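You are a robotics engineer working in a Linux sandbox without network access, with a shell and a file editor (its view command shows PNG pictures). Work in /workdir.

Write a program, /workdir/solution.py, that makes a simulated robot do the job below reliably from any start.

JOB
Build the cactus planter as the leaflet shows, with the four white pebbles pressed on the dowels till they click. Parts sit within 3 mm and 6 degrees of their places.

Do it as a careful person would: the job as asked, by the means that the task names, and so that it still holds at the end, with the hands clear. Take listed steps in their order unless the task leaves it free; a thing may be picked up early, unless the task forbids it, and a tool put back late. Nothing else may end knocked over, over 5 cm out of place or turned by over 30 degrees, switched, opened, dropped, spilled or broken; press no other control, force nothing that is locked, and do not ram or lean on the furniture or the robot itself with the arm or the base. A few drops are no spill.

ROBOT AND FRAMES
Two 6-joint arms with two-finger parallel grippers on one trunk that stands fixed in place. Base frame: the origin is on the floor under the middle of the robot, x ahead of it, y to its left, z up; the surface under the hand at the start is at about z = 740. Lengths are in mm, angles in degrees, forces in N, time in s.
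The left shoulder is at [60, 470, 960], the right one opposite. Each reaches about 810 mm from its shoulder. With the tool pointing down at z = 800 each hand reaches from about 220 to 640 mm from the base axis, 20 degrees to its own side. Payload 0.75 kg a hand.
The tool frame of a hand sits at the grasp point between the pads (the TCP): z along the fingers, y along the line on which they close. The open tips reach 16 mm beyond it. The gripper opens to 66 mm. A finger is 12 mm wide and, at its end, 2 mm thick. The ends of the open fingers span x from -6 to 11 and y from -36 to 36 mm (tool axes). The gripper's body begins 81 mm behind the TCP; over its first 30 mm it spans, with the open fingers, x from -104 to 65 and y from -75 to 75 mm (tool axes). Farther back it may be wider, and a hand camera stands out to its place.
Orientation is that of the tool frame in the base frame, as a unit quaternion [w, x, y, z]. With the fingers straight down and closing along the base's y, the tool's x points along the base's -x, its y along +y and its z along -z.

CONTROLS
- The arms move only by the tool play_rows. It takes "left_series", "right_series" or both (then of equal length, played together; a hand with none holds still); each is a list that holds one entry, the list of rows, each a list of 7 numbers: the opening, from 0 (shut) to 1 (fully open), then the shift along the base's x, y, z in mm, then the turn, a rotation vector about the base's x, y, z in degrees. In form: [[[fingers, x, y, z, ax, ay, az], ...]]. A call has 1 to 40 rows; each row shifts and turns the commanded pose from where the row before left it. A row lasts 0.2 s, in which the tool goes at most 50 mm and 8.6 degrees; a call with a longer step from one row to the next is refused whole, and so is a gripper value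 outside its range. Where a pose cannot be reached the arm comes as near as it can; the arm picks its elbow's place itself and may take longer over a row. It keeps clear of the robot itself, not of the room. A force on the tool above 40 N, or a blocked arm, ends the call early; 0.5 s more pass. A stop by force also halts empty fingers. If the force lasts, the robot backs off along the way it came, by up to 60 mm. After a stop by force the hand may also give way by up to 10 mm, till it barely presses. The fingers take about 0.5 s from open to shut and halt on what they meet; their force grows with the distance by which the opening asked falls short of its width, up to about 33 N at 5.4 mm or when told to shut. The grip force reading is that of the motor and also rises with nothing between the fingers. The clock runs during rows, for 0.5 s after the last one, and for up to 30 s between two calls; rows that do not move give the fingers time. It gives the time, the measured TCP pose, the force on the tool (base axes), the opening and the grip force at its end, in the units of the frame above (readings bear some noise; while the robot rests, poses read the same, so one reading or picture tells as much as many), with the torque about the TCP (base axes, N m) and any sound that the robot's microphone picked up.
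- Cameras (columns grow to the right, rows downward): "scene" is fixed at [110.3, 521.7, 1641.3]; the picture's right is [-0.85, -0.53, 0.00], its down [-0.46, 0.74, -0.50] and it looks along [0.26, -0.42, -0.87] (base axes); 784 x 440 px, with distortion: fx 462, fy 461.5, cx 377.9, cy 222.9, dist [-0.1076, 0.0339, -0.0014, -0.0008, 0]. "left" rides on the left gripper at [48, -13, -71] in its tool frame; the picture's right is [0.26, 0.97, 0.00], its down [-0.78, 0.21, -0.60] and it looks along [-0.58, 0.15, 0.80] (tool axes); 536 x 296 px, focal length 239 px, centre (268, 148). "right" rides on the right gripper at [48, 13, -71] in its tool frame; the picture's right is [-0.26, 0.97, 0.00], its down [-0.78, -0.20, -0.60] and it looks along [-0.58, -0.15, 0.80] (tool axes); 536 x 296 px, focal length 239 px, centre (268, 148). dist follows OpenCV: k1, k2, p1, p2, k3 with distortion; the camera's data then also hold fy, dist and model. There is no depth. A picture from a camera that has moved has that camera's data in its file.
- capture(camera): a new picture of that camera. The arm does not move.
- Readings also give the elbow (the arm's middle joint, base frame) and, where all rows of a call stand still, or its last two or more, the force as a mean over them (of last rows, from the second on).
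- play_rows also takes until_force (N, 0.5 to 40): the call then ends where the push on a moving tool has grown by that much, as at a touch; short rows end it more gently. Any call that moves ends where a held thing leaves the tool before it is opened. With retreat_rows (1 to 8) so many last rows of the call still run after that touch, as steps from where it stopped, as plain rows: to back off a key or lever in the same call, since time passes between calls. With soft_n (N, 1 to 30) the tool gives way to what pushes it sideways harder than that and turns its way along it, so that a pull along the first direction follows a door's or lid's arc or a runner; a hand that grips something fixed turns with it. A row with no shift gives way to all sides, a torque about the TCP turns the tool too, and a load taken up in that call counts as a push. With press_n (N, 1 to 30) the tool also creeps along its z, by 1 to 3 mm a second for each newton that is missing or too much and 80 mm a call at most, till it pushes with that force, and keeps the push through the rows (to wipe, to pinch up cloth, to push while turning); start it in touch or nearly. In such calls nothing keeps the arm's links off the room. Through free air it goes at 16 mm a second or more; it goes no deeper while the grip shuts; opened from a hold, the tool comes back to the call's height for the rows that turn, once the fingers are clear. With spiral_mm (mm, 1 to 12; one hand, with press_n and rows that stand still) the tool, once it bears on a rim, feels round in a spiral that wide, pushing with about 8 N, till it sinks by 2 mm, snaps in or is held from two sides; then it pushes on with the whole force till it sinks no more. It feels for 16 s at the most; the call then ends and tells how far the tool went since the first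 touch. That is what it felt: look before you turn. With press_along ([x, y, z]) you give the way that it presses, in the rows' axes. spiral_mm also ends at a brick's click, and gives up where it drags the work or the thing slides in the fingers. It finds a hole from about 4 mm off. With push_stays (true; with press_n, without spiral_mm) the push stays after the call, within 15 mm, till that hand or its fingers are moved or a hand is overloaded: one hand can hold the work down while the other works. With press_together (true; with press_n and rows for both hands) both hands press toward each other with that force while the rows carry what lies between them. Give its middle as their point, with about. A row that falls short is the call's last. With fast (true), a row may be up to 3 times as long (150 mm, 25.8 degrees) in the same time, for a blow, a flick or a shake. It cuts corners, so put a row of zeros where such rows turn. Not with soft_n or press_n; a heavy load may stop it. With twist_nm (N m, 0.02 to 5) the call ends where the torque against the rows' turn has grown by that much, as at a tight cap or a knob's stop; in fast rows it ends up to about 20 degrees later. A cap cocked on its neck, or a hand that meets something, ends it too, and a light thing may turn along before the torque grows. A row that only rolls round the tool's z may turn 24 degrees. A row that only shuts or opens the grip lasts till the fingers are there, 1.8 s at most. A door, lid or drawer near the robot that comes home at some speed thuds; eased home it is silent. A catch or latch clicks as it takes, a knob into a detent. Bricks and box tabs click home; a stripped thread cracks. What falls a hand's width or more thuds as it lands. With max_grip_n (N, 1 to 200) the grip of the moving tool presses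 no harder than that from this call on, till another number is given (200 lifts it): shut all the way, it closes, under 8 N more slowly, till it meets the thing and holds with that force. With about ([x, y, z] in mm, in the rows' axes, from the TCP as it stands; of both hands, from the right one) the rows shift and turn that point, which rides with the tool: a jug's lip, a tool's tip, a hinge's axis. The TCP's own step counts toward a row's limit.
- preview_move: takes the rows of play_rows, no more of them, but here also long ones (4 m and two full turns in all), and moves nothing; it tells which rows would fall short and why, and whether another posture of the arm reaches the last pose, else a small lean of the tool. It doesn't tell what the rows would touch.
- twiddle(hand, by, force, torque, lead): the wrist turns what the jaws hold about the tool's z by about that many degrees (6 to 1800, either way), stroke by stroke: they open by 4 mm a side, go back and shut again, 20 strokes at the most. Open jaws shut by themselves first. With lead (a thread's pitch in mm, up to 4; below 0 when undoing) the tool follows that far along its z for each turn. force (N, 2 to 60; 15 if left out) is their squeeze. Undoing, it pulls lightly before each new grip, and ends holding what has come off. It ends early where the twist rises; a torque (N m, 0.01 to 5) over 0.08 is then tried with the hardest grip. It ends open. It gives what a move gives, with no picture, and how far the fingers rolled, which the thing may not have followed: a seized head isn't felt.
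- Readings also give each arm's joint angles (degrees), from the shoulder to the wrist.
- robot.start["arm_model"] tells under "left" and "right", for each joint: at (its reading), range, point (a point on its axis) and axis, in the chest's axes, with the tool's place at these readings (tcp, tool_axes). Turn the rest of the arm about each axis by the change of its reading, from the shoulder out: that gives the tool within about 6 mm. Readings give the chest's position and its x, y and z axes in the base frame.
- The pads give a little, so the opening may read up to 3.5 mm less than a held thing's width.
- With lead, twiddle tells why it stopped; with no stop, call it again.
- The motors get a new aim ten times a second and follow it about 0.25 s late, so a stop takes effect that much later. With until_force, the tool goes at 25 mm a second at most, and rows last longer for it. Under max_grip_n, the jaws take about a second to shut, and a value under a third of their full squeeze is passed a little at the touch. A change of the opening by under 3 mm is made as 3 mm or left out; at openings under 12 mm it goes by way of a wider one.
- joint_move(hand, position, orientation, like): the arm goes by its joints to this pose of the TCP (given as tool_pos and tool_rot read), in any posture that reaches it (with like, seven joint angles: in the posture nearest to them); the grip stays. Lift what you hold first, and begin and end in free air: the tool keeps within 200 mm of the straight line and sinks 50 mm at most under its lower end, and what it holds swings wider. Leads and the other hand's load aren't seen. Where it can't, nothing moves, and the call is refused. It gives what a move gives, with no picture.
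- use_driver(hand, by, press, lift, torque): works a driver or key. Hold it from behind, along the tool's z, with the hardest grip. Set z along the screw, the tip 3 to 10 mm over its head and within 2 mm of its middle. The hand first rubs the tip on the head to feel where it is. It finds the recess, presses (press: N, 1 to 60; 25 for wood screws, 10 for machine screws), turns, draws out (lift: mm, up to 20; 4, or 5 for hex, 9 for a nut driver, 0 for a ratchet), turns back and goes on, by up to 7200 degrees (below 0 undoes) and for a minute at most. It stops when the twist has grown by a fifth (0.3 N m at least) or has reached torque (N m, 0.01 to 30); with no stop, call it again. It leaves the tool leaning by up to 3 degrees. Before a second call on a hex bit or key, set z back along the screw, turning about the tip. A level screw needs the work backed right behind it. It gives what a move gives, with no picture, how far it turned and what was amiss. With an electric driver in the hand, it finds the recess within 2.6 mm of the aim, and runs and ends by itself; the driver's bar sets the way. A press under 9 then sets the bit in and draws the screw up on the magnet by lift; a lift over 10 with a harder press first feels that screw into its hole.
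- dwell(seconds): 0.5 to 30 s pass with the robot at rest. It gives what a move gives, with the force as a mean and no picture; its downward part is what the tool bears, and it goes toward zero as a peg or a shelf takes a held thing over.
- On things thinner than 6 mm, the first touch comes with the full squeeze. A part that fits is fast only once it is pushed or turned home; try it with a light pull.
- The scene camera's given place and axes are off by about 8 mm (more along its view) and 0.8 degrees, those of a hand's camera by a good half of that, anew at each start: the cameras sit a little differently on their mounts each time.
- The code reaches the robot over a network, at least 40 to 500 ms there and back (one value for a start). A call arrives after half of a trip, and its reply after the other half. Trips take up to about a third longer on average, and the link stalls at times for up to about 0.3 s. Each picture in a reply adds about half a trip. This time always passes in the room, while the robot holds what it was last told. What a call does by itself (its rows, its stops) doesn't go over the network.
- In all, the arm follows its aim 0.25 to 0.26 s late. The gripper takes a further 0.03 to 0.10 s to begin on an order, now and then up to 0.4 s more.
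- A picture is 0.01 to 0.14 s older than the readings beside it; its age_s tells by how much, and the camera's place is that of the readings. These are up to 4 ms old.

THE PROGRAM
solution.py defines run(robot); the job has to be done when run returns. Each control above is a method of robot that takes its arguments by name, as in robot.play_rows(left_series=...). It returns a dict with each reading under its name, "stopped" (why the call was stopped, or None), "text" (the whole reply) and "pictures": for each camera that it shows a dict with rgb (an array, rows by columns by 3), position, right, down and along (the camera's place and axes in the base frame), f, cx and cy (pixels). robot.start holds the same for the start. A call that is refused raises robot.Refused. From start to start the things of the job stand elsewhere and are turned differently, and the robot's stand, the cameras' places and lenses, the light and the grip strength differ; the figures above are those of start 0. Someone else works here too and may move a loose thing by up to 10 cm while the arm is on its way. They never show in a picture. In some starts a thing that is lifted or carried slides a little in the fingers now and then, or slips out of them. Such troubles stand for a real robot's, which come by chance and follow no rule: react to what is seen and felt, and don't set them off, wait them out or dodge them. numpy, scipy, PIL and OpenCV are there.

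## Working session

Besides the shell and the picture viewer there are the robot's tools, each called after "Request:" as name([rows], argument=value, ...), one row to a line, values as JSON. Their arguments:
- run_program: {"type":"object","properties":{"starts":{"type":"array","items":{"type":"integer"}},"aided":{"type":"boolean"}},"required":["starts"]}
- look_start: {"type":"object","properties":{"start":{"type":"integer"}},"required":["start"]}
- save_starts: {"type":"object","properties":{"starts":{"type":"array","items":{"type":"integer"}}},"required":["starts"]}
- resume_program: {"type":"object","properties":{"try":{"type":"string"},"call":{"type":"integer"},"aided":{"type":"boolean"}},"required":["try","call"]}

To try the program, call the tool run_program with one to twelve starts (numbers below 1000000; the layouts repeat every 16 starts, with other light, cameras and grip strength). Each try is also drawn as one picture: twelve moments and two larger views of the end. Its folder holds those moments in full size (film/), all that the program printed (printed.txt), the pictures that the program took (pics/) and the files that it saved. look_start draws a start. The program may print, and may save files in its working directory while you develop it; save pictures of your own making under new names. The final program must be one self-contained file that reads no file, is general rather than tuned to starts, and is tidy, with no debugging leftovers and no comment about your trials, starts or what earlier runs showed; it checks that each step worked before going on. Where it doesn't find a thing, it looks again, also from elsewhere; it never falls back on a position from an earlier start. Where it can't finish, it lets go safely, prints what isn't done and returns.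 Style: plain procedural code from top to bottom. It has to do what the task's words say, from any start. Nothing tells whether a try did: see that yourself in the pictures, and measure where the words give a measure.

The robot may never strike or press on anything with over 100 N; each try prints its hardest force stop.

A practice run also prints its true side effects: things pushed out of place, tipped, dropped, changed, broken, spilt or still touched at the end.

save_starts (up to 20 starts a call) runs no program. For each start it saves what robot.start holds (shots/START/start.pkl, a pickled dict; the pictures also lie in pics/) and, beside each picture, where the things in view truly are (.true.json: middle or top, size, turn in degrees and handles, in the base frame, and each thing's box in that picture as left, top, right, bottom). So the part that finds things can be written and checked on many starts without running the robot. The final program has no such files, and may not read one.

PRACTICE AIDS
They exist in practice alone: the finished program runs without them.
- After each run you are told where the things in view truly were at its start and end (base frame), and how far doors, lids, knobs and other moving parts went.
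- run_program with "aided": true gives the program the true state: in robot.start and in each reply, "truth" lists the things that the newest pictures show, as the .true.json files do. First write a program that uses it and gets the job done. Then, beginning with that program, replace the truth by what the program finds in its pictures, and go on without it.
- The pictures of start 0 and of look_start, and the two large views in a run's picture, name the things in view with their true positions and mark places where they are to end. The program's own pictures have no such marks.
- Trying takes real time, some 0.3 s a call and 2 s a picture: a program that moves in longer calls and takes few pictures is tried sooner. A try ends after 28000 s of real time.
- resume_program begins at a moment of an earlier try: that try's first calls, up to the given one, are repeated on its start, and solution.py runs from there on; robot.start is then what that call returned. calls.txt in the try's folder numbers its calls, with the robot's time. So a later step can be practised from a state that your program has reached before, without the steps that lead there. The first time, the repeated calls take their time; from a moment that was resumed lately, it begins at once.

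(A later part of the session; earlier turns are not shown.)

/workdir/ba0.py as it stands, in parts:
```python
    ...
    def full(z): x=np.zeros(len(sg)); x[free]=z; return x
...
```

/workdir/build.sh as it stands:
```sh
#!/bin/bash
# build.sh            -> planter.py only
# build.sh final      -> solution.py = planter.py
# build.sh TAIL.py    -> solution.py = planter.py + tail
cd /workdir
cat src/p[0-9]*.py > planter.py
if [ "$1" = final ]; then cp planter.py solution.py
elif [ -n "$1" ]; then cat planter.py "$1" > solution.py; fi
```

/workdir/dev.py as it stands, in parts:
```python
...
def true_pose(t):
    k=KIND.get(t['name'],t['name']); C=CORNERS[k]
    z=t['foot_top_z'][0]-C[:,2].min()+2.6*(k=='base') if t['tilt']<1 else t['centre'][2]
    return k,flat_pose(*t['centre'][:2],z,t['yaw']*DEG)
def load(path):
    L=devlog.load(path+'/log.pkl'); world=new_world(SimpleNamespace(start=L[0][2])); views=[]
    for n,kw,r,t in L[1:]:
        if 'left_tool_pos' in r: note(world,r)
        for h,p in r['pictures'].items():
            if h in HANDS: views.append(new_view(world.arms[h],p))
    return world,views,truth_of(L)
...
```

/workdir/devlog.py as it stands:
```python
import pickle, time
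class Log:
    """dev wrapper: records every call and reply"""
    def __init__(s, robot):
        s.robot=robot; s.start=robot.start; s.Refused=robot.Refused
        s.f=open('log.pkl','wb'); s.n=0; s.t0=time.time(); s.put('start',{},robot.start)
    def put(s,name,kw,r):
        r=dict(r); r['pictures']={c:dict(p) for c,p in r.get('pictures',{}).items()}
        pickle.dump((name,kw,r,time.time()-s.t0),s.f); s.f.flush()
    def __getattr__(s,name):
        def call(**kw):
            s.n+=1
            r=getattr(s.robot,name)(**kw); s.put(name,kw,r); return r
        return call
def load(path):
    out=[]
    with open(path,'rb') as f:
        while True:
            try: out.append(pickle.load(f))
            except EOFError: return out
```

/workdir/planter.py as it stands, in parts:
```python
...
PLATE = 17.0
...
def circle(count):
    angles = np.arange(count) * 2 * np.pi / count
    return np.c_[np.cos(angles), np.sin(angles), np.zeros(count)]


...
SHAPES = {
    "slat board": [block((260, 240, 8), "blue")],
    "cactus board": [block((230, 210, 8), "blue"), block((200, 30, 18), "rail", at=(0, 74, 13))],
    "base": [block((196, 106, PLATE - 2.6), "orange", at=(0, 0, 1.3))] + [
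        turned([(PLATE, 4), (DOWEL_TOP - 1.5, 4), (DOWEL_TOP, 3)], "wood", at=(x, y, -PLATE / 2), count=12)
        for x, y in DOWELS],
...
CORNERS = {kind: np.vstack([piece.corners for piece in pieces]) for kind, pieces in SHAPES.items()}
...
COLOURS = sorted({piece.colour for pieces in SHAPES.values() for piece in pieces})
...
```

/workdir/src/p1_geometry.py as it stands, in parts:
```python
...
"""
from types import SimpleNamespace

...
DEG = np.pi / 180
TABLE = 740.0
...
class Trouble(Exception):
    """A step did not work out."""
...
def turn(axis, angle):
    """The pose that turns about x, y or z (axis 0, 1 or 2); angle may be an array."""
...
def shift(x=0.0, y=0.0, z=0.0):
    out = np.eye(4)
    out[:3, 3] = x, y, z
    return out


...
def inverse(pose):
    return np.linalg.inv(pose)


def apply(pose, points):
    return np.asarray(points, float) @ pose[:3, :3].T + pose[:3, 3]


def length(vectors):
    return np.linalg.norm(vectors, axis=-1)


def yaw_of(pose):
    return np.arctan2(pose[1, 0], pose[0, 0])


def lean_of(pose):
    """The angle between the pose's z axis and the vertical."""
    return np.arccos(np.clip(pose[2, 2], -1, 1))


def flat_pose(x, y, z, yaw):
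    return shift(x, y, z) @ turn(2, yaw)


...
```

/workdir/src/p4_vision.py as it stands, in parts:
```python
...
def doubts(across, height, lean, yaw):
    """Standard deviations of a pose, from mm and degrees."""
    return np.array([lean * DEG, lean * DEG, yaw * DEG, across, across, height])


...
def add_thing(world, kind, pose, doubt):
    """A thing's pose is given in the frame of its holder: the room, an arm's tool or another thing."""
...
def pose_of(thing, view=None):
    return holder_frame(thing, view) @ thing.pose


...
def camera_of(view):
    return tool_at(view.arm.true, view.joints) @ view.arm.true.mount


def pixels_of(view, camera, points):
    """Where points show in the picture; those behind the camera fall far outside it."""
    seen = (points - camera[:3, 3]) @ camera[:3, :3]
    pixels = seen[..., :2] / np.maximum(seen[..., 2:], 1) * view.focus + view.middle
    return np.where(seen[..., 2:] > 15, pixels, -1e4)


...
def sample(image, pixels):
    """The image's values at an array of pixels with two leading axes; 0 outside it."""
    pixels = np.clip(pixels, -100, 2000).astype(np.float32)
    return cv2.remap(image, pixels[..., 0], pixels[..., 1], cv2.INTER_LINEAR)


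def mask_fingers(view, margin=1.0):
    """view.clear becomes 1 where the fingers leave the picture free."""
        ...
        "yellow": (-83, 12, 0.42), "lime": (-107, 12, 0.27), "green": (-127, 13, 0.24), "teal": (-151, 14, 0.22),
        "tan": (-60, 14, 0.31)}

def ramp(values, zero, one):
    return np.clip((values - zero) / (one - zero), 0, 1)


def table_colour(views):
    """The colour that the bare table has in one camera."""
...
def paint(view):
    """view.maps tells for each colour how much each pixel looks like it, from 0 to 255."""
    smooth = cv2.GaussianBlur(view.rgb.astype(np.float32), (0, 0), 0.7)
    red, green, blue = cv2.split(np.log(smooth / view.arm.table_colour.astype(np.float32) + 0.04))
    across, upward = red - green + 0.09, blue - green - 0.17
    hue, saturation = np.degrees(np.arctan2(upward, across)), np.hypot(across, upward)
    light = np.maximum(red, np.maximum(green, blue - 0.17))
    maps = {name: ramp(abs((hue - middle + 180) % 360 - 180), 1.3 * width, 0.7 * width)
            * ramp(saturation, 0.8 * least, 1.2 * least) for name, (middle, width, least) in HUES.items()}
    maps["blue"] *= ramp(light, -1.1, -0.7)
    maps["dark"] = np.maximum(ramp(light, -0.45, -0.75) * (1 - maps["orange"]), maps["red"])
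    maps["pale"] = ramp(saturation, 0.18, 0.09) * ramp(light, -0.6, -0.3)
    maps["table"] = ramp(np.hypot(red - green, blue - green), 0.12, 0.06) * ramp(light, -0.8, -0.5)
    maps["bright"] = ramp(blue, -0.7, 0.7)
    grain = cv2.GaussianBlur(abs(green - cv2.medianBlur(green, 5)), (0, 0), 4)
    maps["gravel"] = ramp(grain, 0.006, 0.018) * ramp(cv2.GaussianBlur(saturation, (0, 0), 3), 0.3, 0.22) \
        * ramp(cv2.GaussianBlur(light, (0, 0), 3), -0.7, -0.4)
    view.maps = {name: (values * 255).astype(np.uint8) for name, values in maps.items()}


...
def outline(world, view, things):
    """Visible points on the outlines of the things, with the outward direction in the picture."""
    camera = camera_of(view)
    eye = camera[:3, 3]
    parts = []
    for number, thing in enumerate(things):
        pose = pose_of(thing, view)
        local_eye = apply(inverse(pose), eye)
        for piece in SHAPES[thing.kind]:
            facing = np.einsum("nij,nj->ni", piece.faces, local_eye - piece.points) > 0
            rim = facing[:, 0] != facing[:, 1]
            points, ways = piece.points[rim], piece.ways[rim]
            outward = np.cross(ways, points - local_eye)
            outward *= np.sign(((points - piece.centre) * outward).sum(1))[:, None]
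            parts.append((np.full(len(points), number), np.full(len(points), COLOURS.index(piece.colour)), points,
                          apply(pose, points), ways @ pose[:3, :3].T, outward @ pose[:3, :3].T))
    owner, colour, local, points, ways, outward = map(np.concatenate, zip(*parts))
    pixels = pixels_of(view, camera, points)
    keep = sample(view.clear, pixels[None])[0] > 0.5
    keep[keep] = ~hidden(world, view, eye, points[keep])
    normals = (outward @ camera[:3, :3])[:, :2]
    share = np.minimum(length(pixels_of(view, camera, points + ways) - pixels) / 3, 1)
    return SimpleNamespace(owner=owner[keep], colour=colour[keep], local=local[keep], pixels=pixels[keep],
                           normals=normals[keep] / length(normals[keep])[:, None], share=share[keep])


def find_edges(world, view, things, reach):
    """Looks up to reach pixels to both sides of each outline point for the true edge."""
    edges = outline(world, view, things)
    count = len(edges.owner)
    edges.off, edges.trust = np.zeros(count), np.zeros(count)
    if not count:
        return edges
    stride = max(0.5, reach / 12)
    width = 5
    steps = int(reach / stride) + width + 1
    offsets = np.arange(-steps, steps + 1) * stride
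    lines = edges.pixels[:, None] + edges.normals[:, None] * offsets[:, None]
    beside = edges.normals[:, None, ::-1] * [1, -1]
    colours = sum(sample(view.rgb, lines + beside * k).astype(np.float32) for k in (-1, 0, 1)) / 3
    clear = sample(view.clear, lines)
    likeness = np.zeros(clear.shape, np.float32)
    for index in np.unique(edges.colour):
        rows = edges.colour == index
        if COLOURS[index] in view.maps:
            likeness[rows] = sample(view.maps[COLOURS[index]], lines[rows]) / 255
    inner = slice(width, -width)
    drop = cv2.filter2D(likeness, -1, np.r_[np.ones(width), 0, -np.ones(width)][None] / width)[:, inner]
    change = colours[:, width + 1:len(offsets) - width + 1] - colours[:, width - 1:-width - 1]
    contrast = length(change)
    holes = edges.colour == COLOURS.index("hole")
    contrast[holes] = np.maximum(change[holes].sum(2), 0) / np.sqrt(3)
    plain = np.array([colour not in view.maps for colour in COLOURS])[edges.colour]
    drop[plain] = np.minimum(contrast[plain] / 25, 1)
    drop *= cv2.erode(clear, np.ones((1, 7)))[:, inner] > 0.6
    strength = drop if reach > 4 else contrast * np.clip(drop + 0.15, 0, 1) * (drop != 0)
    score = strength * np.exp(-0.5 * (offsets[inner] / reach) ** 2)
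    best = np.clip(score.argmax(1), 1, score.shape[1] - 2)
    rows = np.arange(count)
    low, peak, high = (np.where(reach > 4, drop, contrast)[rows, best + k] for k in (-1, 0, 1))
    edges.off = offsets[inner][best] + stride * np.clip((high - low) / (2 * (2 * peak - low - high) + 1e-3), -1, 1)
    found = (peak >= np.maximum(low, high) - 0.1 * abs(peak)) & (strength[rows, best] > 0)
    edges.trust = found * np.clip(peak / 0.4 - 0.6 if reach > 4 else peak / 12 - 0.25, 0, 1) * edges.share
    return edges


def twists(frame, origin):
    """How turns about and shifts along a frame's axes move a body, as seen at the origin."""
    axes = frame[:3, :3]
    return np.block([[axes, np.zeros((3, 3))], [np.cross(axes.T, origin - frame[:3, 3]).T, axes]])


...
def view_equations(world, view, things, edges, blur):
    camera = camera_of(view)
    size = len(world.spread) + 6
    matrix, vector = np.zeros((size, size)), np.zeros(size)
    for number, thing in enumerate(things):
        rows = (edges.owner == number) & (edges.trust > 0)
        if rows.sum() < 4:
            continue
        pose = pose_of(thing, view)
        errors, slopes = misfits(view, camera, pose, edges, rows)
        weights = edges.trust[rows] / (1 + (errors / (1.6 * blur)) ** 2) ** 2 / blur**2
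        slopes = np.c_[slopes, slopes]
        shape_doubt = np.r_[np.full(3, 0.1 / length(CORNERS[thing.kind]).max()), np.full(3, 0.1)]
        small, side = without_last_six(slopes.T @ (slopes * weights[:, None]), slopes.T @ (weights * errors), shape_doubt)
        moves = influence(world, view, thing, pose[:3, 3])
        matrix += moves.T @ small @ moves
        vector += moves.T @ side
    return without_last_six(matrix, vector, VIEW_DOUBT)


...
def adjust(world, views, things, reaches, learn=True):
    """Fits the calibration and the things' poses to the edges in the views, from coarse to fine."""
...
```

View /workdir/v/a.png

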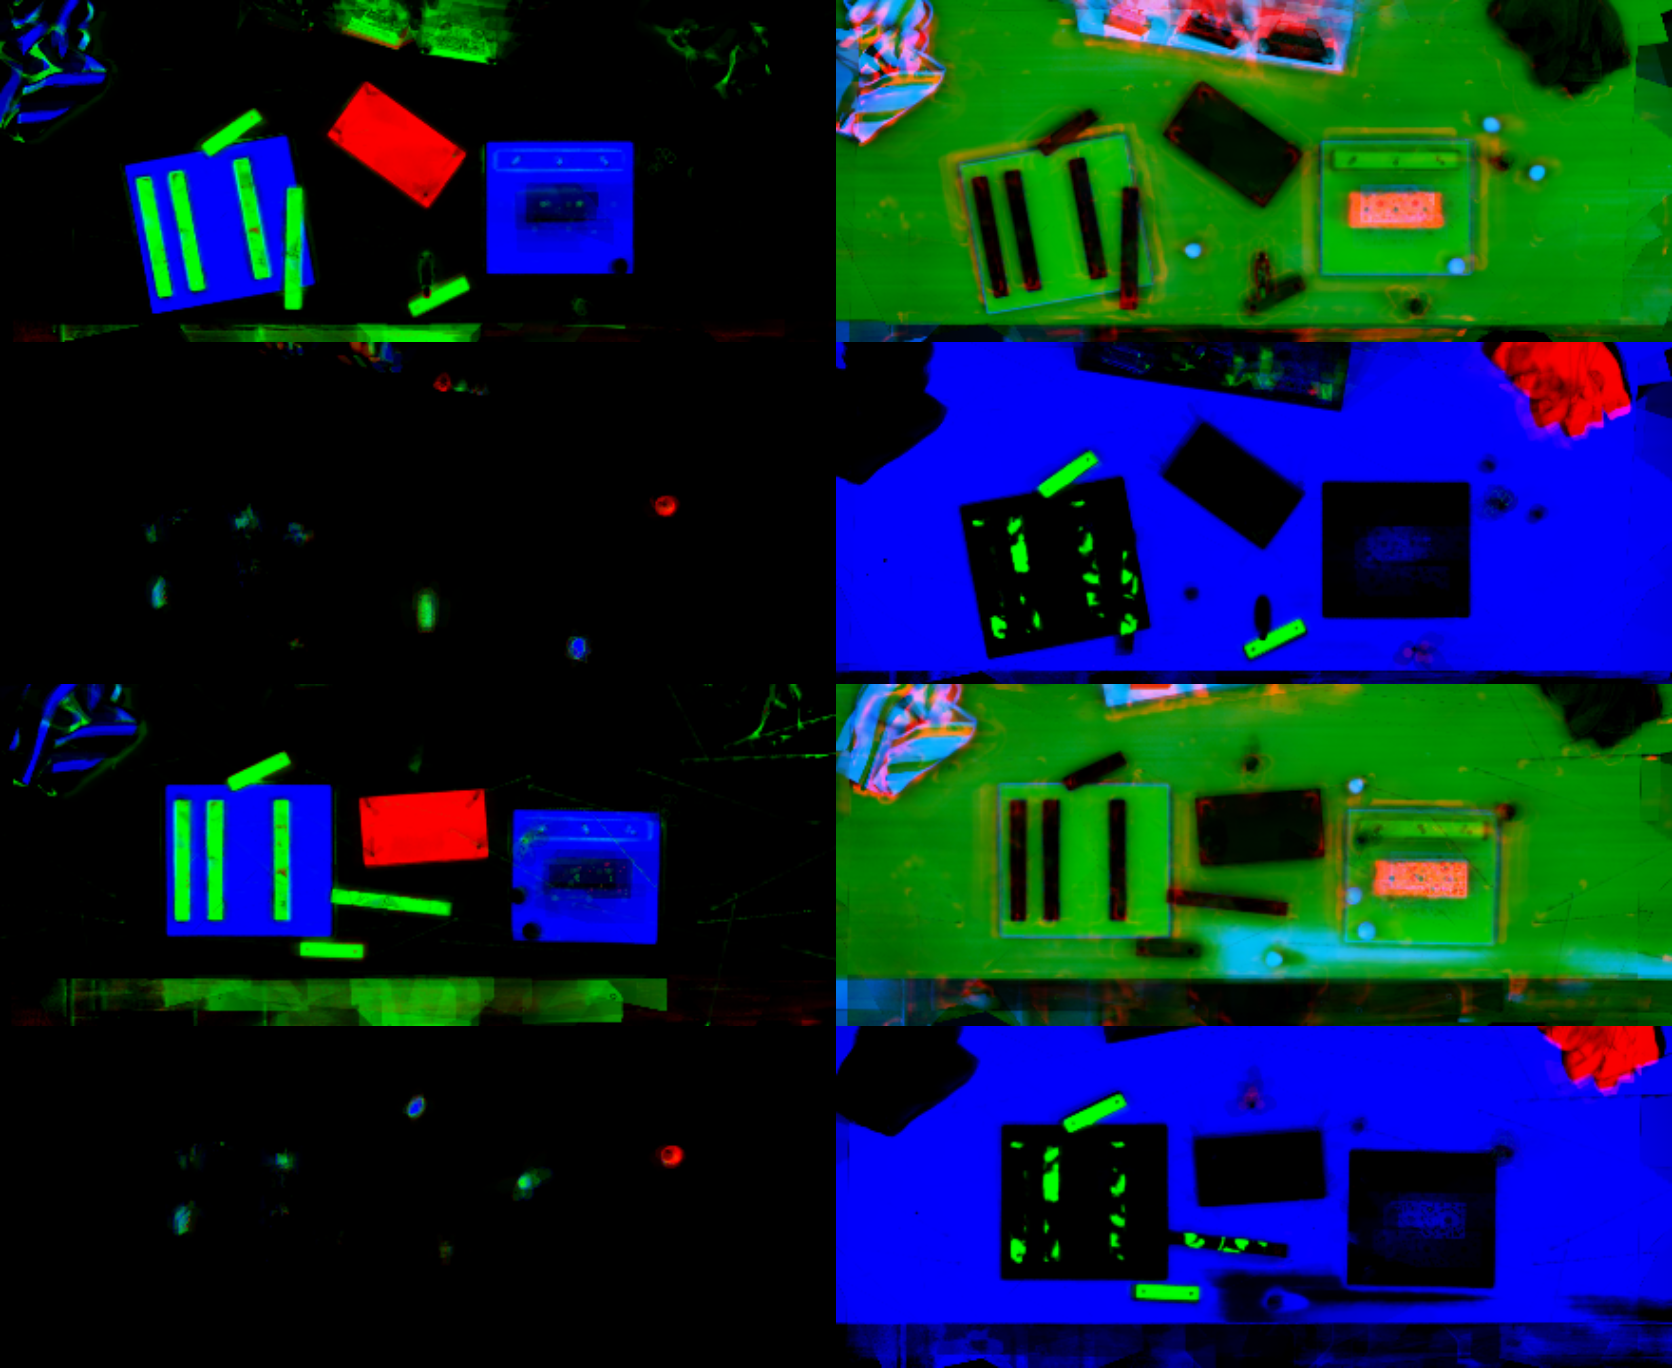

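```bash
cd /workdir && python - <<'EOF'
s=open('src/p4_vision.py').read()
a=s.index('def find_edges'); b=s.index('def twists')
s=s[:a]+'''def find_edges(world, view, things, reach):
    """Looks up to reach pixels to both sides of each outline point for the true edge.

    Far searches go by where the piece's colour ends, near ones by the sharpest change there."""
    edges = outline(world, view, things)
    rows = np.arange(len(edges.owner))
    edges.off, edges.trust = np.zeros(len(rows)), np.zeros(len(rows))
    if not len(rows):
        return edges
    stride, width = max(0.5, reach / 12), 5
    steps = int(reach / stride) + width + 1
    offsets = np.arange(-steps, steps + 1) * stride
    inner = slice(width, -width)
    lines = edges.pixels[:, None] + edges.normals[:, None] * offsets[:, None]
    beside = edges.normals[:, None, ::-1] * [1, -1]
    colours = sum(sample(view.rgb, lines + beside * k).astype(np.float32) for k in (-1, 0, 1)) / 3
    change = (np.roll(colours, -1, 1) - np.roll(colours, 1, 1))[:, inner]
    contrast = length(change)
    ends = np.zeros(contrast.shape, np.float32)
    for index in np.unique(edges.colour):
        name, own = COLOURS[index], edges.colour == index
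        if name == "hole":
            contrast[own] = np.maximum(change[own].sum(2), 0) / np.sqrt(3)
        if name in view.maps:
            step = np.r_[np.ones(width), 0, -np.ones(width)][None] / width / 255
            ends[own] = cv2.filter2D(sample(view.maps[name], lines[own]), cv2.CV_32F, step)[:, inner]
        else:
            ends[own] = np.minimum(contrast[own] / 40, 1)
    clear = cv2.erode(sample(view.clear, lines), np.ones((1, 7)))[:, inner] > 0.6
    signal = ends if reach > 4 else contrast
    peaks = (signal >= np.roll(signal, 1, 1)) & (signal >= np.roll(signal, -1, 1)) & clear
    peaks[:, [0, -1]] = False
    strength = peaks * (ends if reach > 4 else contrast * np.clip(ends + 0.2, 0, 1))
    best = np.clip((strength * np.exp(-0.5 * (offsets[inner] / reach) ** 2)).argmax(1), 1, signal.shape[1] - 2)
    low, peak, high = (signal[rows, best + k] for k in (-1, 0, 1))
    edges.off = offsets[inner][best] + stride * np.clip((high - low) / (4 * peak - 2 * low - 2 * high + 1e-3), -1, 1)
    edges.trust = ramp(strength[rows, best], *((0.2, 0.6) if reach > 4 else (1.5, 7)))
    edges.span *= clear[:, clear.shape[1] // 2]
    return edges


'''+s[b:]
s=s.replace('''    share = np.minimum(length(pixels_of(view, camera, points + ways) - pixels) / 3, 1)
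''','''    span = np.minimum(length(pixels_of(view, camera, points + ways) - pixels), 20)
    scale = view.focus / length(points - eye)
''').replace('''normals=normals[keep] / length(normals[keep])[:, None], share=share[keep])''','''normals=normals[keep] / length(normals[keep])[:, None], span=span[keep], scale=scale[keep])''')
s=s.replace('''weights = edges.trust[rows] / (1''','''weights = edges.trust[rows] * np.minimum(edges.span[rows] / 3, 1) / (1''')
s=s.replace('"tan": (-60','"wood": (-60').replace('maps["pale"] =','maps["white"] =')
s=s.replace('''    maps["bright"] = ramp(blue, -0.7, 0.7)
''','''    maps["pebble"] = 0.4 * maps["white"] + 0.6 * ramp(blue, -0.4, 0.6)
    maps["bare"] = np.maximum(maps["table"], ramp(smooth[..., 1], 235, 248))
''')
s=s.replace('''    maps["table"] = ramp(np.hypot(red - green, blue - green), 0.12, 0.06) * ramp(light, -0.8, -0.5)
''','''    table = ramp(np.hypot(red - green, blue - green), 0.12, 0.06) * ramp(light, -0.8, -0.5)
''').replace('np.maximum(maps["table"], ramp','np.maximum(table, ramp')
s+='''

def support(world, views, thing):
    """The length, in pixels, of the thing's visible outline, and the share of it that lies on edges."""
    seen = matched = 0.0
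    for view in views:
        edges = find_edges(world, view, [thing], 2.5)
        seen += edges.span.sum()
        matched += (edges.span * edges.trust * ramp(abs(edges.off) / np.maximum(1, 0.7 * edges.scale), 1.6, 0.6)).sum()
    return seen, matched / max(seen, 1)


def snapshot(world):
    return (world.spread.copy(), [(arm, copy(arm.true)) for arm in world.arms.values()],
            [(thing, thing.pose, thing.holder) for thing in world.things])


def restore(world, saved):
    spread, builds, things = saved
    world.spread = spread.copy()
    world.things = [thing for thing, _, _ in things]
    for arm, build in builds:
        arm.true = copy(build)
    for thing, pose, holder in things:
        thing.pose, thing.holder = pose, holder
'''
open('src/p4_vision.py','w').write(s)
s=open('src/p1_geometry.py').read()
s=s.replace('from types import','from copy import copy\nfrom types import'); open('src/p1_geometry.py','w').write(s)
EOF
cat > src/p5_find.py <<'EOF'


# ---------------------------------------------------------------- finding things

CELL = 3.0
WHOLE_TABLE = (200, 740, -660, 660)
BOARDS = ("slat board", "cactus board")
CACTI = ("flat cactus", "round cactus", "tall cactus")
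KIT = {"base": 1, "bed": 1, "long slat": 4, "short slat": 2, **dict.fromkeys(CACTI, 1), "pebble": 4}
# the colour map that shows a thing from above, its size there, and heights at which to look for it
TOPS = {"slat board": ("blue", 260, 240, [748]), "cactus board": ("blue", 230, 210, [748]),
        "base": ("orange", 196, 106, [756]), "bed": ("gravel", 140, 50, [796]),
        "long slat": ("dark", 190, 22, [756]), "short slat": ("red", 100, 22, [756]),
        "pebble": ("pebble", 20, 20, [757]), "round cactus": ("lime", 24, 24, [760, 776]),
        "tall cactus": ("green", 19, 19, [755, 785]), "flat cactus": ("teal", 19, 19, [753, 780])}


def grid_of(region, z):
    xs, ys = np.meshgrid(np.arange(region[0], region[1], CELL), np.arange(region[2], region[3], CELL), indexing="ij")
    return np.dstack([xs, ys, np.full(xs.shape, z)]).astype(np.float32)


def covered(view, things):
    """A mask of the pixels that these things fill."""
    camera = camera_of(view)
    mask = np.zeros(view.rgb.shape[:2], np.uint8)
    for thing in things:
        pose = pose_of(thing, view)
        for piece in SHAPES[thing.kind]:
            pixels = pixels_of(view, camera, apply(pose, piece.corners))
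            if pixels.min() > -1e4:
                cv2.fillConvexPoly(mask, cv2.convexHull(pixels.round().astype(np.int32)), 1)
    return cv2.dilate(mask, np.ones((5, 5))) > 0


def from_above(views, images, grid):
    """The images' weighted sum at the points of a level grid, and the sum of the weights."""
    out = np.zeros(grid.shape[:2] + (2,), np.float32)
    for view, image in zip(views, images):
        camera = camera_of(view).astype(np.float32)
        pixels = pixels_of(view, camera, grid)
        squared = (grid[..., 0] - camera[0, 3]) ** 2 + (grid[..., 1] - camera[1, 3]) ** 2
        height = max(camera[2, 3] - grid[0, 0, 2], 1)
        weight = sample(view.clear, pixels) * (height**2 / (squared + height**2)) ** 3 * min(300 / height, 1.2) ** 2
        out[..., 0] += sample(image, pixels) * weight / 255
        out[..., 1] += weight
    return out


def box_contrast(above, size_x, size_y, yaw):
    """How much more of the colour lies in a turned box around each cell than just outside it."""
    half = int(np.hypot(size_x, size_y) / 2 / CELL) + 5
    xs, ys = np.mgrid[-half:half + 1, -half:half + 1] * CELL
    along = abs(xs * np.cos(yaw) + ys * np.sin(yaw)) - size_x / 2
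    across = abs(ys * np.cos(yaw) - xs * np.sin(yaw)) - size_y / 2
    means = []
    for zone in (np.maximum(along, across) < 0, (along < 0) & (abs(across - 6) < 4.5), (across < 0) & (abs(along - 6) < 4.5)):
        means.append(cv2.filter2D(above, -1, (zone / zone.sum()).astype(np.float32), borderType=cv2.BORDER_CONSTANT))
    inside, sides, ends = (mean[..., 0] / (mean[..., 1] + 0.02) for mean in means)
    return (inside - (sides + ends) / 2) * ramp(means[0][..., 1], 0.1, 0.5)


def candidates(world, views, kind, region, count):
    """The likeliest places of a thing of this kind: score, point and yaw."""
    colour, size_x, size_y, heights = TOPS[kind]
    parts = [thing for thing in world.things if thing.kind in KIT and thing.kind != "base"]
    images = [view.maps[colour] * ~covered(view, parts) if kind != "pebble" else view.maps[colour] for view in views]
    yaws = [0.0] if size_x == size_y else np.arange(0, 180, 5 if size_x > 3 * size_y else 7.5) * DEG
    trials, scores = [], []
    for z in heights:
        grid = grid_of(region, z)
        above = from_above(views, images, grid)
        seen = ramp(above[..., 1], 0.02, 0.2)
        above = np.dstack([above[..., 0] / (above[..., 1] + 1e-3) * seen, seen])
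        trials += [(z, yaw) for yaw in yaws]
        scores += [box_contrast(above, size_x, size_y, yaw) for yaw in yaws]
    score, which = np.max(scores, 0), np.argmax(scores, 0)
    score[height_at(world.clutter, grid) > TABLE] = 0
    found = []
    while len(found) < count and score.max() > 0.04:
        cell = np.unravel_index(score.argmax(), score.shape)
        z, yaw = trials[which[cell]]
        found.append((score[cell], np.array([*grid[cell][:2], z], float), yaw))
        near = apply(inverse(flat_pose(*found[-1][1], yaw)), grid)
        score[(abs(near[..., 0]) < size_x / 2 + 12) & (abs(near[..., 1]) < size_y / 2 + 9)] = 0
    return found


def height_at(heights, points):
    """Looks points up in a map of the whole table."""
    rows = np.clip(((points[..., 0] - WHOLE_TABLE[0]) / CELL + 0.5).astype(int), 0, heights.shape[0] - 1)
    columns = np.clip(((points[..., 1] - WHOLE_TABLE[2]) / CELL + 0.5).astype(int), 0, heights.shape[1] - 1)
    return heights[rows, columns]


def ground_under(world, points):
    """The height of the table, board or base plate under each point."""
    points = np.atleast_2d(points)
    ground = np.full(len(points), TABLE)
    for thing in world.things:
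        if thing.kind in BOARDS or thing.kind == "base":
            pose, corners = pose_of(thing), SHAPES[thing.kind][0].corners
            over = (abs(apply(inverse(pose), points)[:, :2]) < corners.max(0)[:2]).all(1)
            ground[over] = pose[2, 3] + corners[:, 2].max()
    return ground


def set_down(world, kind, pose):
    """The pose raised or lowered until the thing rests on the ground under its middle."""
    if kind in BOARDS or kind == "base":
        return shift(z=TABLE + (PLATE / 2 if kind == "base" else 4) - pose[2, 3]) @ pose
    return shift(z=ground_under(world, pose[:3, 3])[0] - apply(pose, CORNERS[kind])[:, 2].min()) @ pose


def ways_to_lie(kind, yaw):
    """Groups of turns in which such a thing comes to rest, the usual first, each with its doubt."""
    level, loose = doubts(6, 0.3, 0.2, 20), doubts(6, 4, 12, 20)
    around = np.arange(0, 360, 45) * DEG
    if kind.endswith("slat"):
        return [[(turn(2, yaw), doubts(6, 5, 8, 6))],
                [(turn(2, yaw) @ turn(0, roll * DEG), doubts(6, 5, 12, 6)) for roll in (-35, 35, 90)]]
    if kind == "pebble":
        level = doubts(6, 0.3, 0.2, 0.1)
        return [[(np.eye(4), level), (turn(0, np.pi), level)]
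                + [(turn(2, angle) @ turn(0, np.pi / 2), doubts(6, 0.7, 4, 25)) for angle in around]]
    if kind in CACTI:
        tilts = (75, 115) if kind == "round cactus" else (90,)
        return [[(turn(2, angle), level) for angle in around[:4]],
                [(turn(2, angle) @ turn(0, tilt * DEG), loose) for angle in around for tilt in tilts]]
    return [[(turn(2, yaw + angle), level) for angle in around[:8 if kind in BOARDS else 1:2]]]


def nearest_views(views, point, count):
    """The views that show the point largest and from above."""
    def merit(view):
        camera = camera_of(view)
        ring = point + circle(8) * 15
        return sample(view.clear, pixels_of(view, camera, ring)[None]).mean() / length(camera[:3, 3] - point)
    ranked = sorted(views, key=merit, reverse=True)
    return [view for view in ranked[:count] if merit(view) > 0]


def recognise(world, views, kind, point, yaw):
    """Tries the ways in which the thing may lie at the point: the best one's support, pose and doubt."""
    views = views if kind in BOARDS else nearest_views(views, point, 6)
    saved = snapshot(world)
    best = (-np.inf, 0.0, None, None)
    scale = max([view.focus / length(camera_of(view)[:3, 3] - point) for view in views], default=1)
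    for group in ways_to_lie(kind, yaw):
        for rotation, doubt in group:
            thing = add_thing(world, kind, set_down(world, kind, shift(*point) @ rotation), doubt)
            adjust(world, views, [thing], [7 * scale, 4.5 * scale, 3, 2], learn=False)
            seen, share = support(world, views, thing)
            merit = seen * (share - 0.4)
            if seen > 40 and merit > best[0]:
                best = (merit, share, thing.pose, doubt)
            restore(world, saved)
        if best[1] > 0.8:
            break
    return best[1:]


def overlaps(world, kind, pose):
    """Whether a thing there would lie within one that is known."""
    points = apply(pose, np.r_[np.zeros((1, 3)), SHAPES[kind][0].corners * 0.3])
    for thing in world.things:
        planes = SHAPES[thing.kind][0].planes
        depth = (apply(inverse(pose_of(thing)), points) @ planes[:, :3].T + planes[:, 3]).max(1)
        if (depth < -1).mean() > 0.4:
            return True
    return False


def discover(world, views, kind, count, region=WHOLE_TABLE):
    """Adds up to count things of this kind that the views show and that are not yet known."""
    added = []
    for score, point, yaw in candidates(world, views, kind, region, count + 4):
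        if len(added) == count:
            break
        share, pose, doubt = recognise(world, views, kind, point, yaw)
        if share > 0.5 and not overlaps(world, kind, pose):
            added.append(add_thing(world, kind, pose, doubt))
            added[-1].share, added[-1].score = share, score
    return added


def map_clutter(world, views):
    """The heights of whatever is on the table but not of the kit, as far as no view shows bare table through it."""
    images = [np.where(covered(view, world.things), 255, view.maps["bare"]).astype(np.uint8) for view in views]
    filled = grid_of(WHOLE_TABLE, 0)[..., 0] > 340
    heights = np.full(filled.shape, TABLE, np.float32)
    for z in np.arange(TABLE + 10, TABLE + 200, 25):
        above = from_above(views, images, grid_of(WHOLE_TABLE, z))
        filled &= above[..., 0] <= 0.3 * above[..., 1]
        filled = cv2.morphologyEx(filled.astype(np.uint8), cv2.MORPH_OPEN, np.ones((11, 11))) > 0
        heights[filled] = z + 20
    world.clutter = cv2.dilate(heights, np.ones((5, 5)))


def calibrate(world, views):
    """Finds both arms' true geometry from the boards and the base, which are large enough to find without it."""
    for view in views:
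        mask_fingers(view, 5)
    for arm in world.arms.values():
        arm.table_colour = table_colour([view for view in views if view.arm is arm])
    for view in views:
        paint(view)
    world.clutter = np.full((1, 1), TABLE)
    first_spread = world.spread.copy()
    blue = candidates(world, views, "cactus board", WHOLE_TABLE, 2)
    orange = candidates(world, views, "base", WHOLE_TABLE, 1)
    if len(blue) < 2 or not orange:
        raise Trouble("the boards and the base are not all to be seen")
    blue.sort(key=lambda found: -found[1][1])
    places = dict(zip((*BOARDS, "base"), blue + orange))
    for kind, (_, point, yaw) in places.items():
        add_thing(world, kind, set_down(world, kind, flat_pose(*point, yaw)), doubts(20, 0.05, 0.02, 10))
    adjust(world, views, world.things, [50, 40, 30, 24, 18, 14, 10])
    rough, world.things = world.things, []
    for thing in rough:
        _, pose, _ = recognise(world, views, thing.kind, thing.pose[:3, 3], yaw_of(thing.pose))
        add_thing(world, thing.kind, set_down(world, thing.kind, flat_pose(*pose[:3, 3], yaw_of(pose))), doubts(20, 0.05, 0.02, 10))
    world.spread[:40] = first_spread[:40]
    world.spread[:, :40] = first_spread[:, :40]
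    for view in views:
        mask_fingers(view, 2.5)
    adjust(world, views, world.things, [14, 10, 7, 5, 3, 3, 2])
    for view in views:
        mask_fingers(view)
EOF
./build.sh; cat > evalfind.py <<'EOF'
from dev import *
import sys
def compare(world,T,verbose=False):
    """align by rigid 2D fit, then list errors"""
    pairs=[];miss=[]
    for t in T:
        k,p=true_pose(t); C=[th for th in world.things if th.kind==k]
        def centre(th):
            X=apply(pose_of(th),np.array([CORNERS[k].min(0)+CORNERS[k].max(0)])/2)[0]; return X
        if not C: miss.append(k); continue
        th=min(C,key=lambda th:length(centre(th)[:2]-p[:2,3]))
        if length(centre(th)[:2]-p[:2,3])>30: miss.append(k); continue
        pairs.append((th,t,centre(th),p))
    A=np.array([c[:2] for th,t,c,p in pairs]);B=np.array([p[:2,3] for th,t,c,p in pairs]); a=A-A.mean(0);b=B-B.mean(0)
    ang=np.arctan2((a[:,0]*b[:,1]-a[:,1]*b[:,0]).sum(),(a*b).sum()); E=a@turn(2,ang)[:2,:2].T-b; out=[]
    for (th,t,c,p),e in zip(pairs,E):
        P=pose_of(th); lean=lean_of(P)/DEG; per=360 if th.kind=='cactus board' else 180; dy=((yaw_of(P)+ang)/DEG-t['yaw']+per/2)%per-per/2
        if 'slat' in th.kind: lean=min(lean,180-lean)
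        bad=length(e)>1.6 or abs(lean-t['tilt'])>3 or (abs(dy)>2 and not any(k in th.kind for k in('pebble','round','tall'))) or getattr(th,'share',1)<.7
        if bad or verbose: out.append('%s e%.1f lean%.0f/%d yaw%.0f z%.1f sh%.2f sc%.2f'%(th.kind,length(e),lean,t['tilt'],dy,c[2]-t['centre'][2],getattr(th,'share',1),getattr(th,'score',1)))
    return 'rms %.2f off %s'%(np.sqrt((E**2).sum(1).mean()),np.r_[B.mean(0)-A.mean(0),ang/DEG].round(1)),miss,len(world.things)-len(pairs),out
def find_all(world,views):
    t0=time.process_time(); calibrate(world,views); t1=time.process_time()
    for kind,count in KIT.items():
        if kind=='pebble': map_clutter(world,views)
        if kind!='base': discover(world,views,kind,count)
    adjust(world,views,world.things,[3,2])
    return 'cpu %.0f+%.0f'%(t1-t0,time.process_time()-t1)
if __name__=='__main__':
    for s in sys.argv[1:]:
        world,views,T=load(glob.glob(f'runs/00[78]_start{s}')[0]); c=find_all(world,views)
        print(s,c,*compare(world,T),flush=True)
        pickle.dump((world.arms,world.things,world.spread,world.clutter),open(f'v/w{s}.pkl','wb'))
EOF
python evalfind.py 32 33 34 35 > v/o1.txt 2>&1 & python evalfind.py 36 37 38 39; wait; cat v/o1.txt
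```

```text
36 cpu 5+8 rms 1.43 off [-4.8  0.8  0.3] [] 0 ['long slat e1.1 lean4/0 yaw-0 z0.4 sh0.99 sc0.86', 'long slat e1.6 lean3/0 yaw-0 z0.6 sh0.99 sc0.93', 'long slat e1.9 lean4/0 yaw-0 z0.6 sh0.98 sc0.85', 'round cactus e2.2 lean0/0 yaw-3 z-0.7 sh0.84 sc0.68', 'flat cactus e1.8 lean0/0 yaw1 z-0.6 sh0.88 sc0.36', 'pebble e1.7 lean87/0 yaw-14 z0.6 sh0.70 sc0.51', 'pebble e1.7 lean90/0 yaw40 z0.9 sh0.74 sc0.48']
37 cpu 5+9 rms 2.29 off [-3.  -1.6 -0.4] [] 0 ['long slat e2.0 lean3/0 yaw0 z-0.5 sh0.96 sc0.79', 'long slat e2.8 lean5/0 yaw0 z-0.9 sh0.98 sc0.82', 'long slat e3.2 lean4/0 yaw0 z-0.8 sh0.99 sc0.81', 'short slat e4.0 lean3/0 yaw-0 z-0.5 sh0.94 sc0.77', 'bed e1.8 lean0/0 yaw0 z-0.7 sh0.76 sc0.54', 'flat cactus e2.7 lean0/0 yaw1 z-0.6 sh0.78 sc0.50', 'pebble e3.6 lean0/0 yaw1 z-0.2 sh0.68 sc0.49', 'pebble e2.4 lean0/0 yaw-19 z0.0 sh0.76 sc0.48', 'pebble e2.9 lean0/0 yaw69 z-0.6 sh0.68 sc0.50', 'pebble e0.8 lean93/0 yaw19 z-0.1 sh0.57 sc0.48', 'slat board e2.3 lean0/0 yaw0 z0.0 sh1.00 sc1.00']
38 cpu 5+8 rms 1.95 off [-4.2  0.9  0.2] [] 0 ['long slat e2.3 lean6/0 yaw-0 z0.0 sh0.99 sc0.91', 'long slat e2.8 lean5/0 yaw-0 z0.3 sh0.97 sc0.89', 'short slat e2.9 lean15/15 yaw1 z-1.1 sh0.93 sc0.87', 'short slat e2.3 lean5/0 yaw-1 z-0.2 sh0.96 sc0.80', 'bed e2.4 lean0/0 yaw0 z-1.2 sh0.58 sc0.64', 'tall cactus e2.9 lean0/0 yaw-3 z-0.2 sh0.73 sc0.55', 'pebble e2.2 lean92/9 yaw5 z-0.3 sh0.70 sc0.43', 'pebble e1.1 lean0/0 yaw-14 z-0.6 sh0.62 sc0.48', 'pebble e1.1 lean101/0 yaw83 z0.1 sh0.56 sc0.47', 'pebble e1.5 lean0/0 yaw-78 z-0.6 sh0.64 sc0.47', 'slat board e2.3 lean0/0 yaw-0 z0.1 sh1.00 sc1.00', 'cactus board e1.8 lean0/0 yaw0 z0.0 sh1.00 sc1.00']
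39 cpu 5+9 rms 1.85 off [-9.1  4.1  0.2] [] 0 ['long slat e1.8 lean0/0 yaw0 z-0.4 sh0.94 sc0.76', 'long slat e2.0 lean2/0 yaw0 z-0.7 sh0.95 sc0.81', 'long slat e3.3 lean4/0 yaw0 z-0.7 sh0.97 sc0.80', 'short slat e1.2 lean4/0 yaw0 z-0.4 sh0.98 sc0.81', 'short slat e2.3 lean1/0 yaw0 z-0.4 sh0.98 sc0.88', 'bed e1.7 lean0/0 yaw0 z-0.5 sh0.81 sc0.54', 'tall cactus e1.9 lean0/0 yaw5 z0.8 sh0.82 sc0.58', 'pebble e1.7 lean0/0 yaw-9 z-0.4 sh0.83 sc0.47', 'pebble e2.6 lean0/0 yaw-15 z0.0 sh0.76 sc0.49', 'slat board e2.2 lean0/0 yaw0 z0.0 sh1.00 sc1.00', 'cactus board e1.8 lean0/0 yaw0 z0.0 sh1.00 sc1.00', 'pebble e1.3 lean0/0 yaw-29 z-0.5 sh0.64 sc0.47']
32 cpu 5+8 rms 1.43 off [-4.8 -1.2  0. ] [] 0 ['long slat e1.2 lean3/0 yaw-0 z0.1 sh0.99 sc0.76', 'long slat e2.1 lean2/0 yaw-0 z0.0 sh0.99 sc0.85', 'long slat e2.5 lean2/0 yaw-0 z0.0 sh0.99 sc0.86', 'pebble e0.1 lean88/0 yaw-55 z0.1 sh0.74 sc0.47', 'pebble e1.5 lean94/0 yaw42 z0.8 sh0.75 sc0.45', 'pebble e1.6 lean0/0 yaw-8 z0.1 sh0.93 sc0.38', 'pebble e2.0 lean0/0 yaw33 z-0.3 sh0.78 sc0.48']
33 cpu 5+8 rms 1.17 off [ 3.1 -0.   0.1] ['bed'] 0 ['long slat e2.0 lean3/0 yaw0 z0.3 sh0.94 sc0.80', 'flat cactus e1.7 lean0/0 yaw1 z-0.1 sh0.86 sc0.36']
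34 cpu 5+8 rms 2.30 off [-8.4  1.1  0.4] ['slat board'] 1 ['long slat e1.8 lean3/0 yaw0 z-1.7 sh0.92 sc0.81', 'long slat e2.8 lean2/0 yaw0 z-2.0 sh0.90 sc0.80', 'long slat e3.6 lean5/0 yaw0 z-1.7 sh0.96 sc0.82', 'short slat e1.8 lean1/0 yaw-0 z-1.3 sh0.96 sc0.81', 'short slat e3.2 lean11/9 yaw0 z-1.3 sh0.96 sc0.83', 'bed e2.2 lean0/0 yaw-0 z-0.8 sh0.75 sc0.54', 'round cactus e3.8 lean0/0 yaw1 z-0.4 sh0.88 sc0.72', 'tall cactus e0.8 lean0/1 yaw12 z-1.2 sh0.64 sc0.50', 'flat cactus e1.9 lean0/0 yaw0 z-0.7 sh0.80 sc0.51', 'pebble e3.0 lean96/0 yaw-42 z0.9 sh0.55 sc0.46', 'pebble e2.3 lean0/0 yaw89 z-0.4 sh0.68 sc0.30', 'cactus board e2.3 lean0/0 yaw-0 z0.1 sh1.00 sc1.00']
35 cpu 5+13 rms 7.54 off [-19.    7.1   0.8] ['pebble', 'pebble', 'pebble', 'pebble'] 0 ['base e5.1 lean0/0 yaw-1 z0.8 sh1.00 sc1.00', 'long slat e5.2 lean5/0 yaw-0 z-1.3 sh0.64 sc0.56', 'long slat e6.3 lean9/0 yaw-0 z-1.2 sh0.59 sc0.49', 'long slat e11.8 lean41/0 yaw0 z-0.5 sh0.54 sc0.64', 'long slat e12.2 lean53/0 yaw0 z0.6 sh0.57 sc0.58', 'short slat e7.3 lean1/0 yaw1 z-2.6 sh0.68 sc0.76', 'short slat e10.0 lean9/0 yaw1 z-3.3 sh0.64 sc0.64', 'bed e4.3 lean0/0 yaw-1 z-1.2 sh0.53 sc0.54', 'round cactus e3.8 lean0/0 yaw12 z-1.3 sh0.62 sc0.64', 'tall cactus e7.7 lean0/0 yaw-2 z0.2 sh0.74 sc0.50', 'flat cactus e5.0 lean0/0 yaw-3 z0.1 sh0.58 sc0.44', 'slat board e8.3 lean0/0 yaw90 z0.1 sh1.00 sc1.00', 'cactus board e4.4 lean0/0 yaw-0 z0.0 sh1.00 sc1.00']
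```

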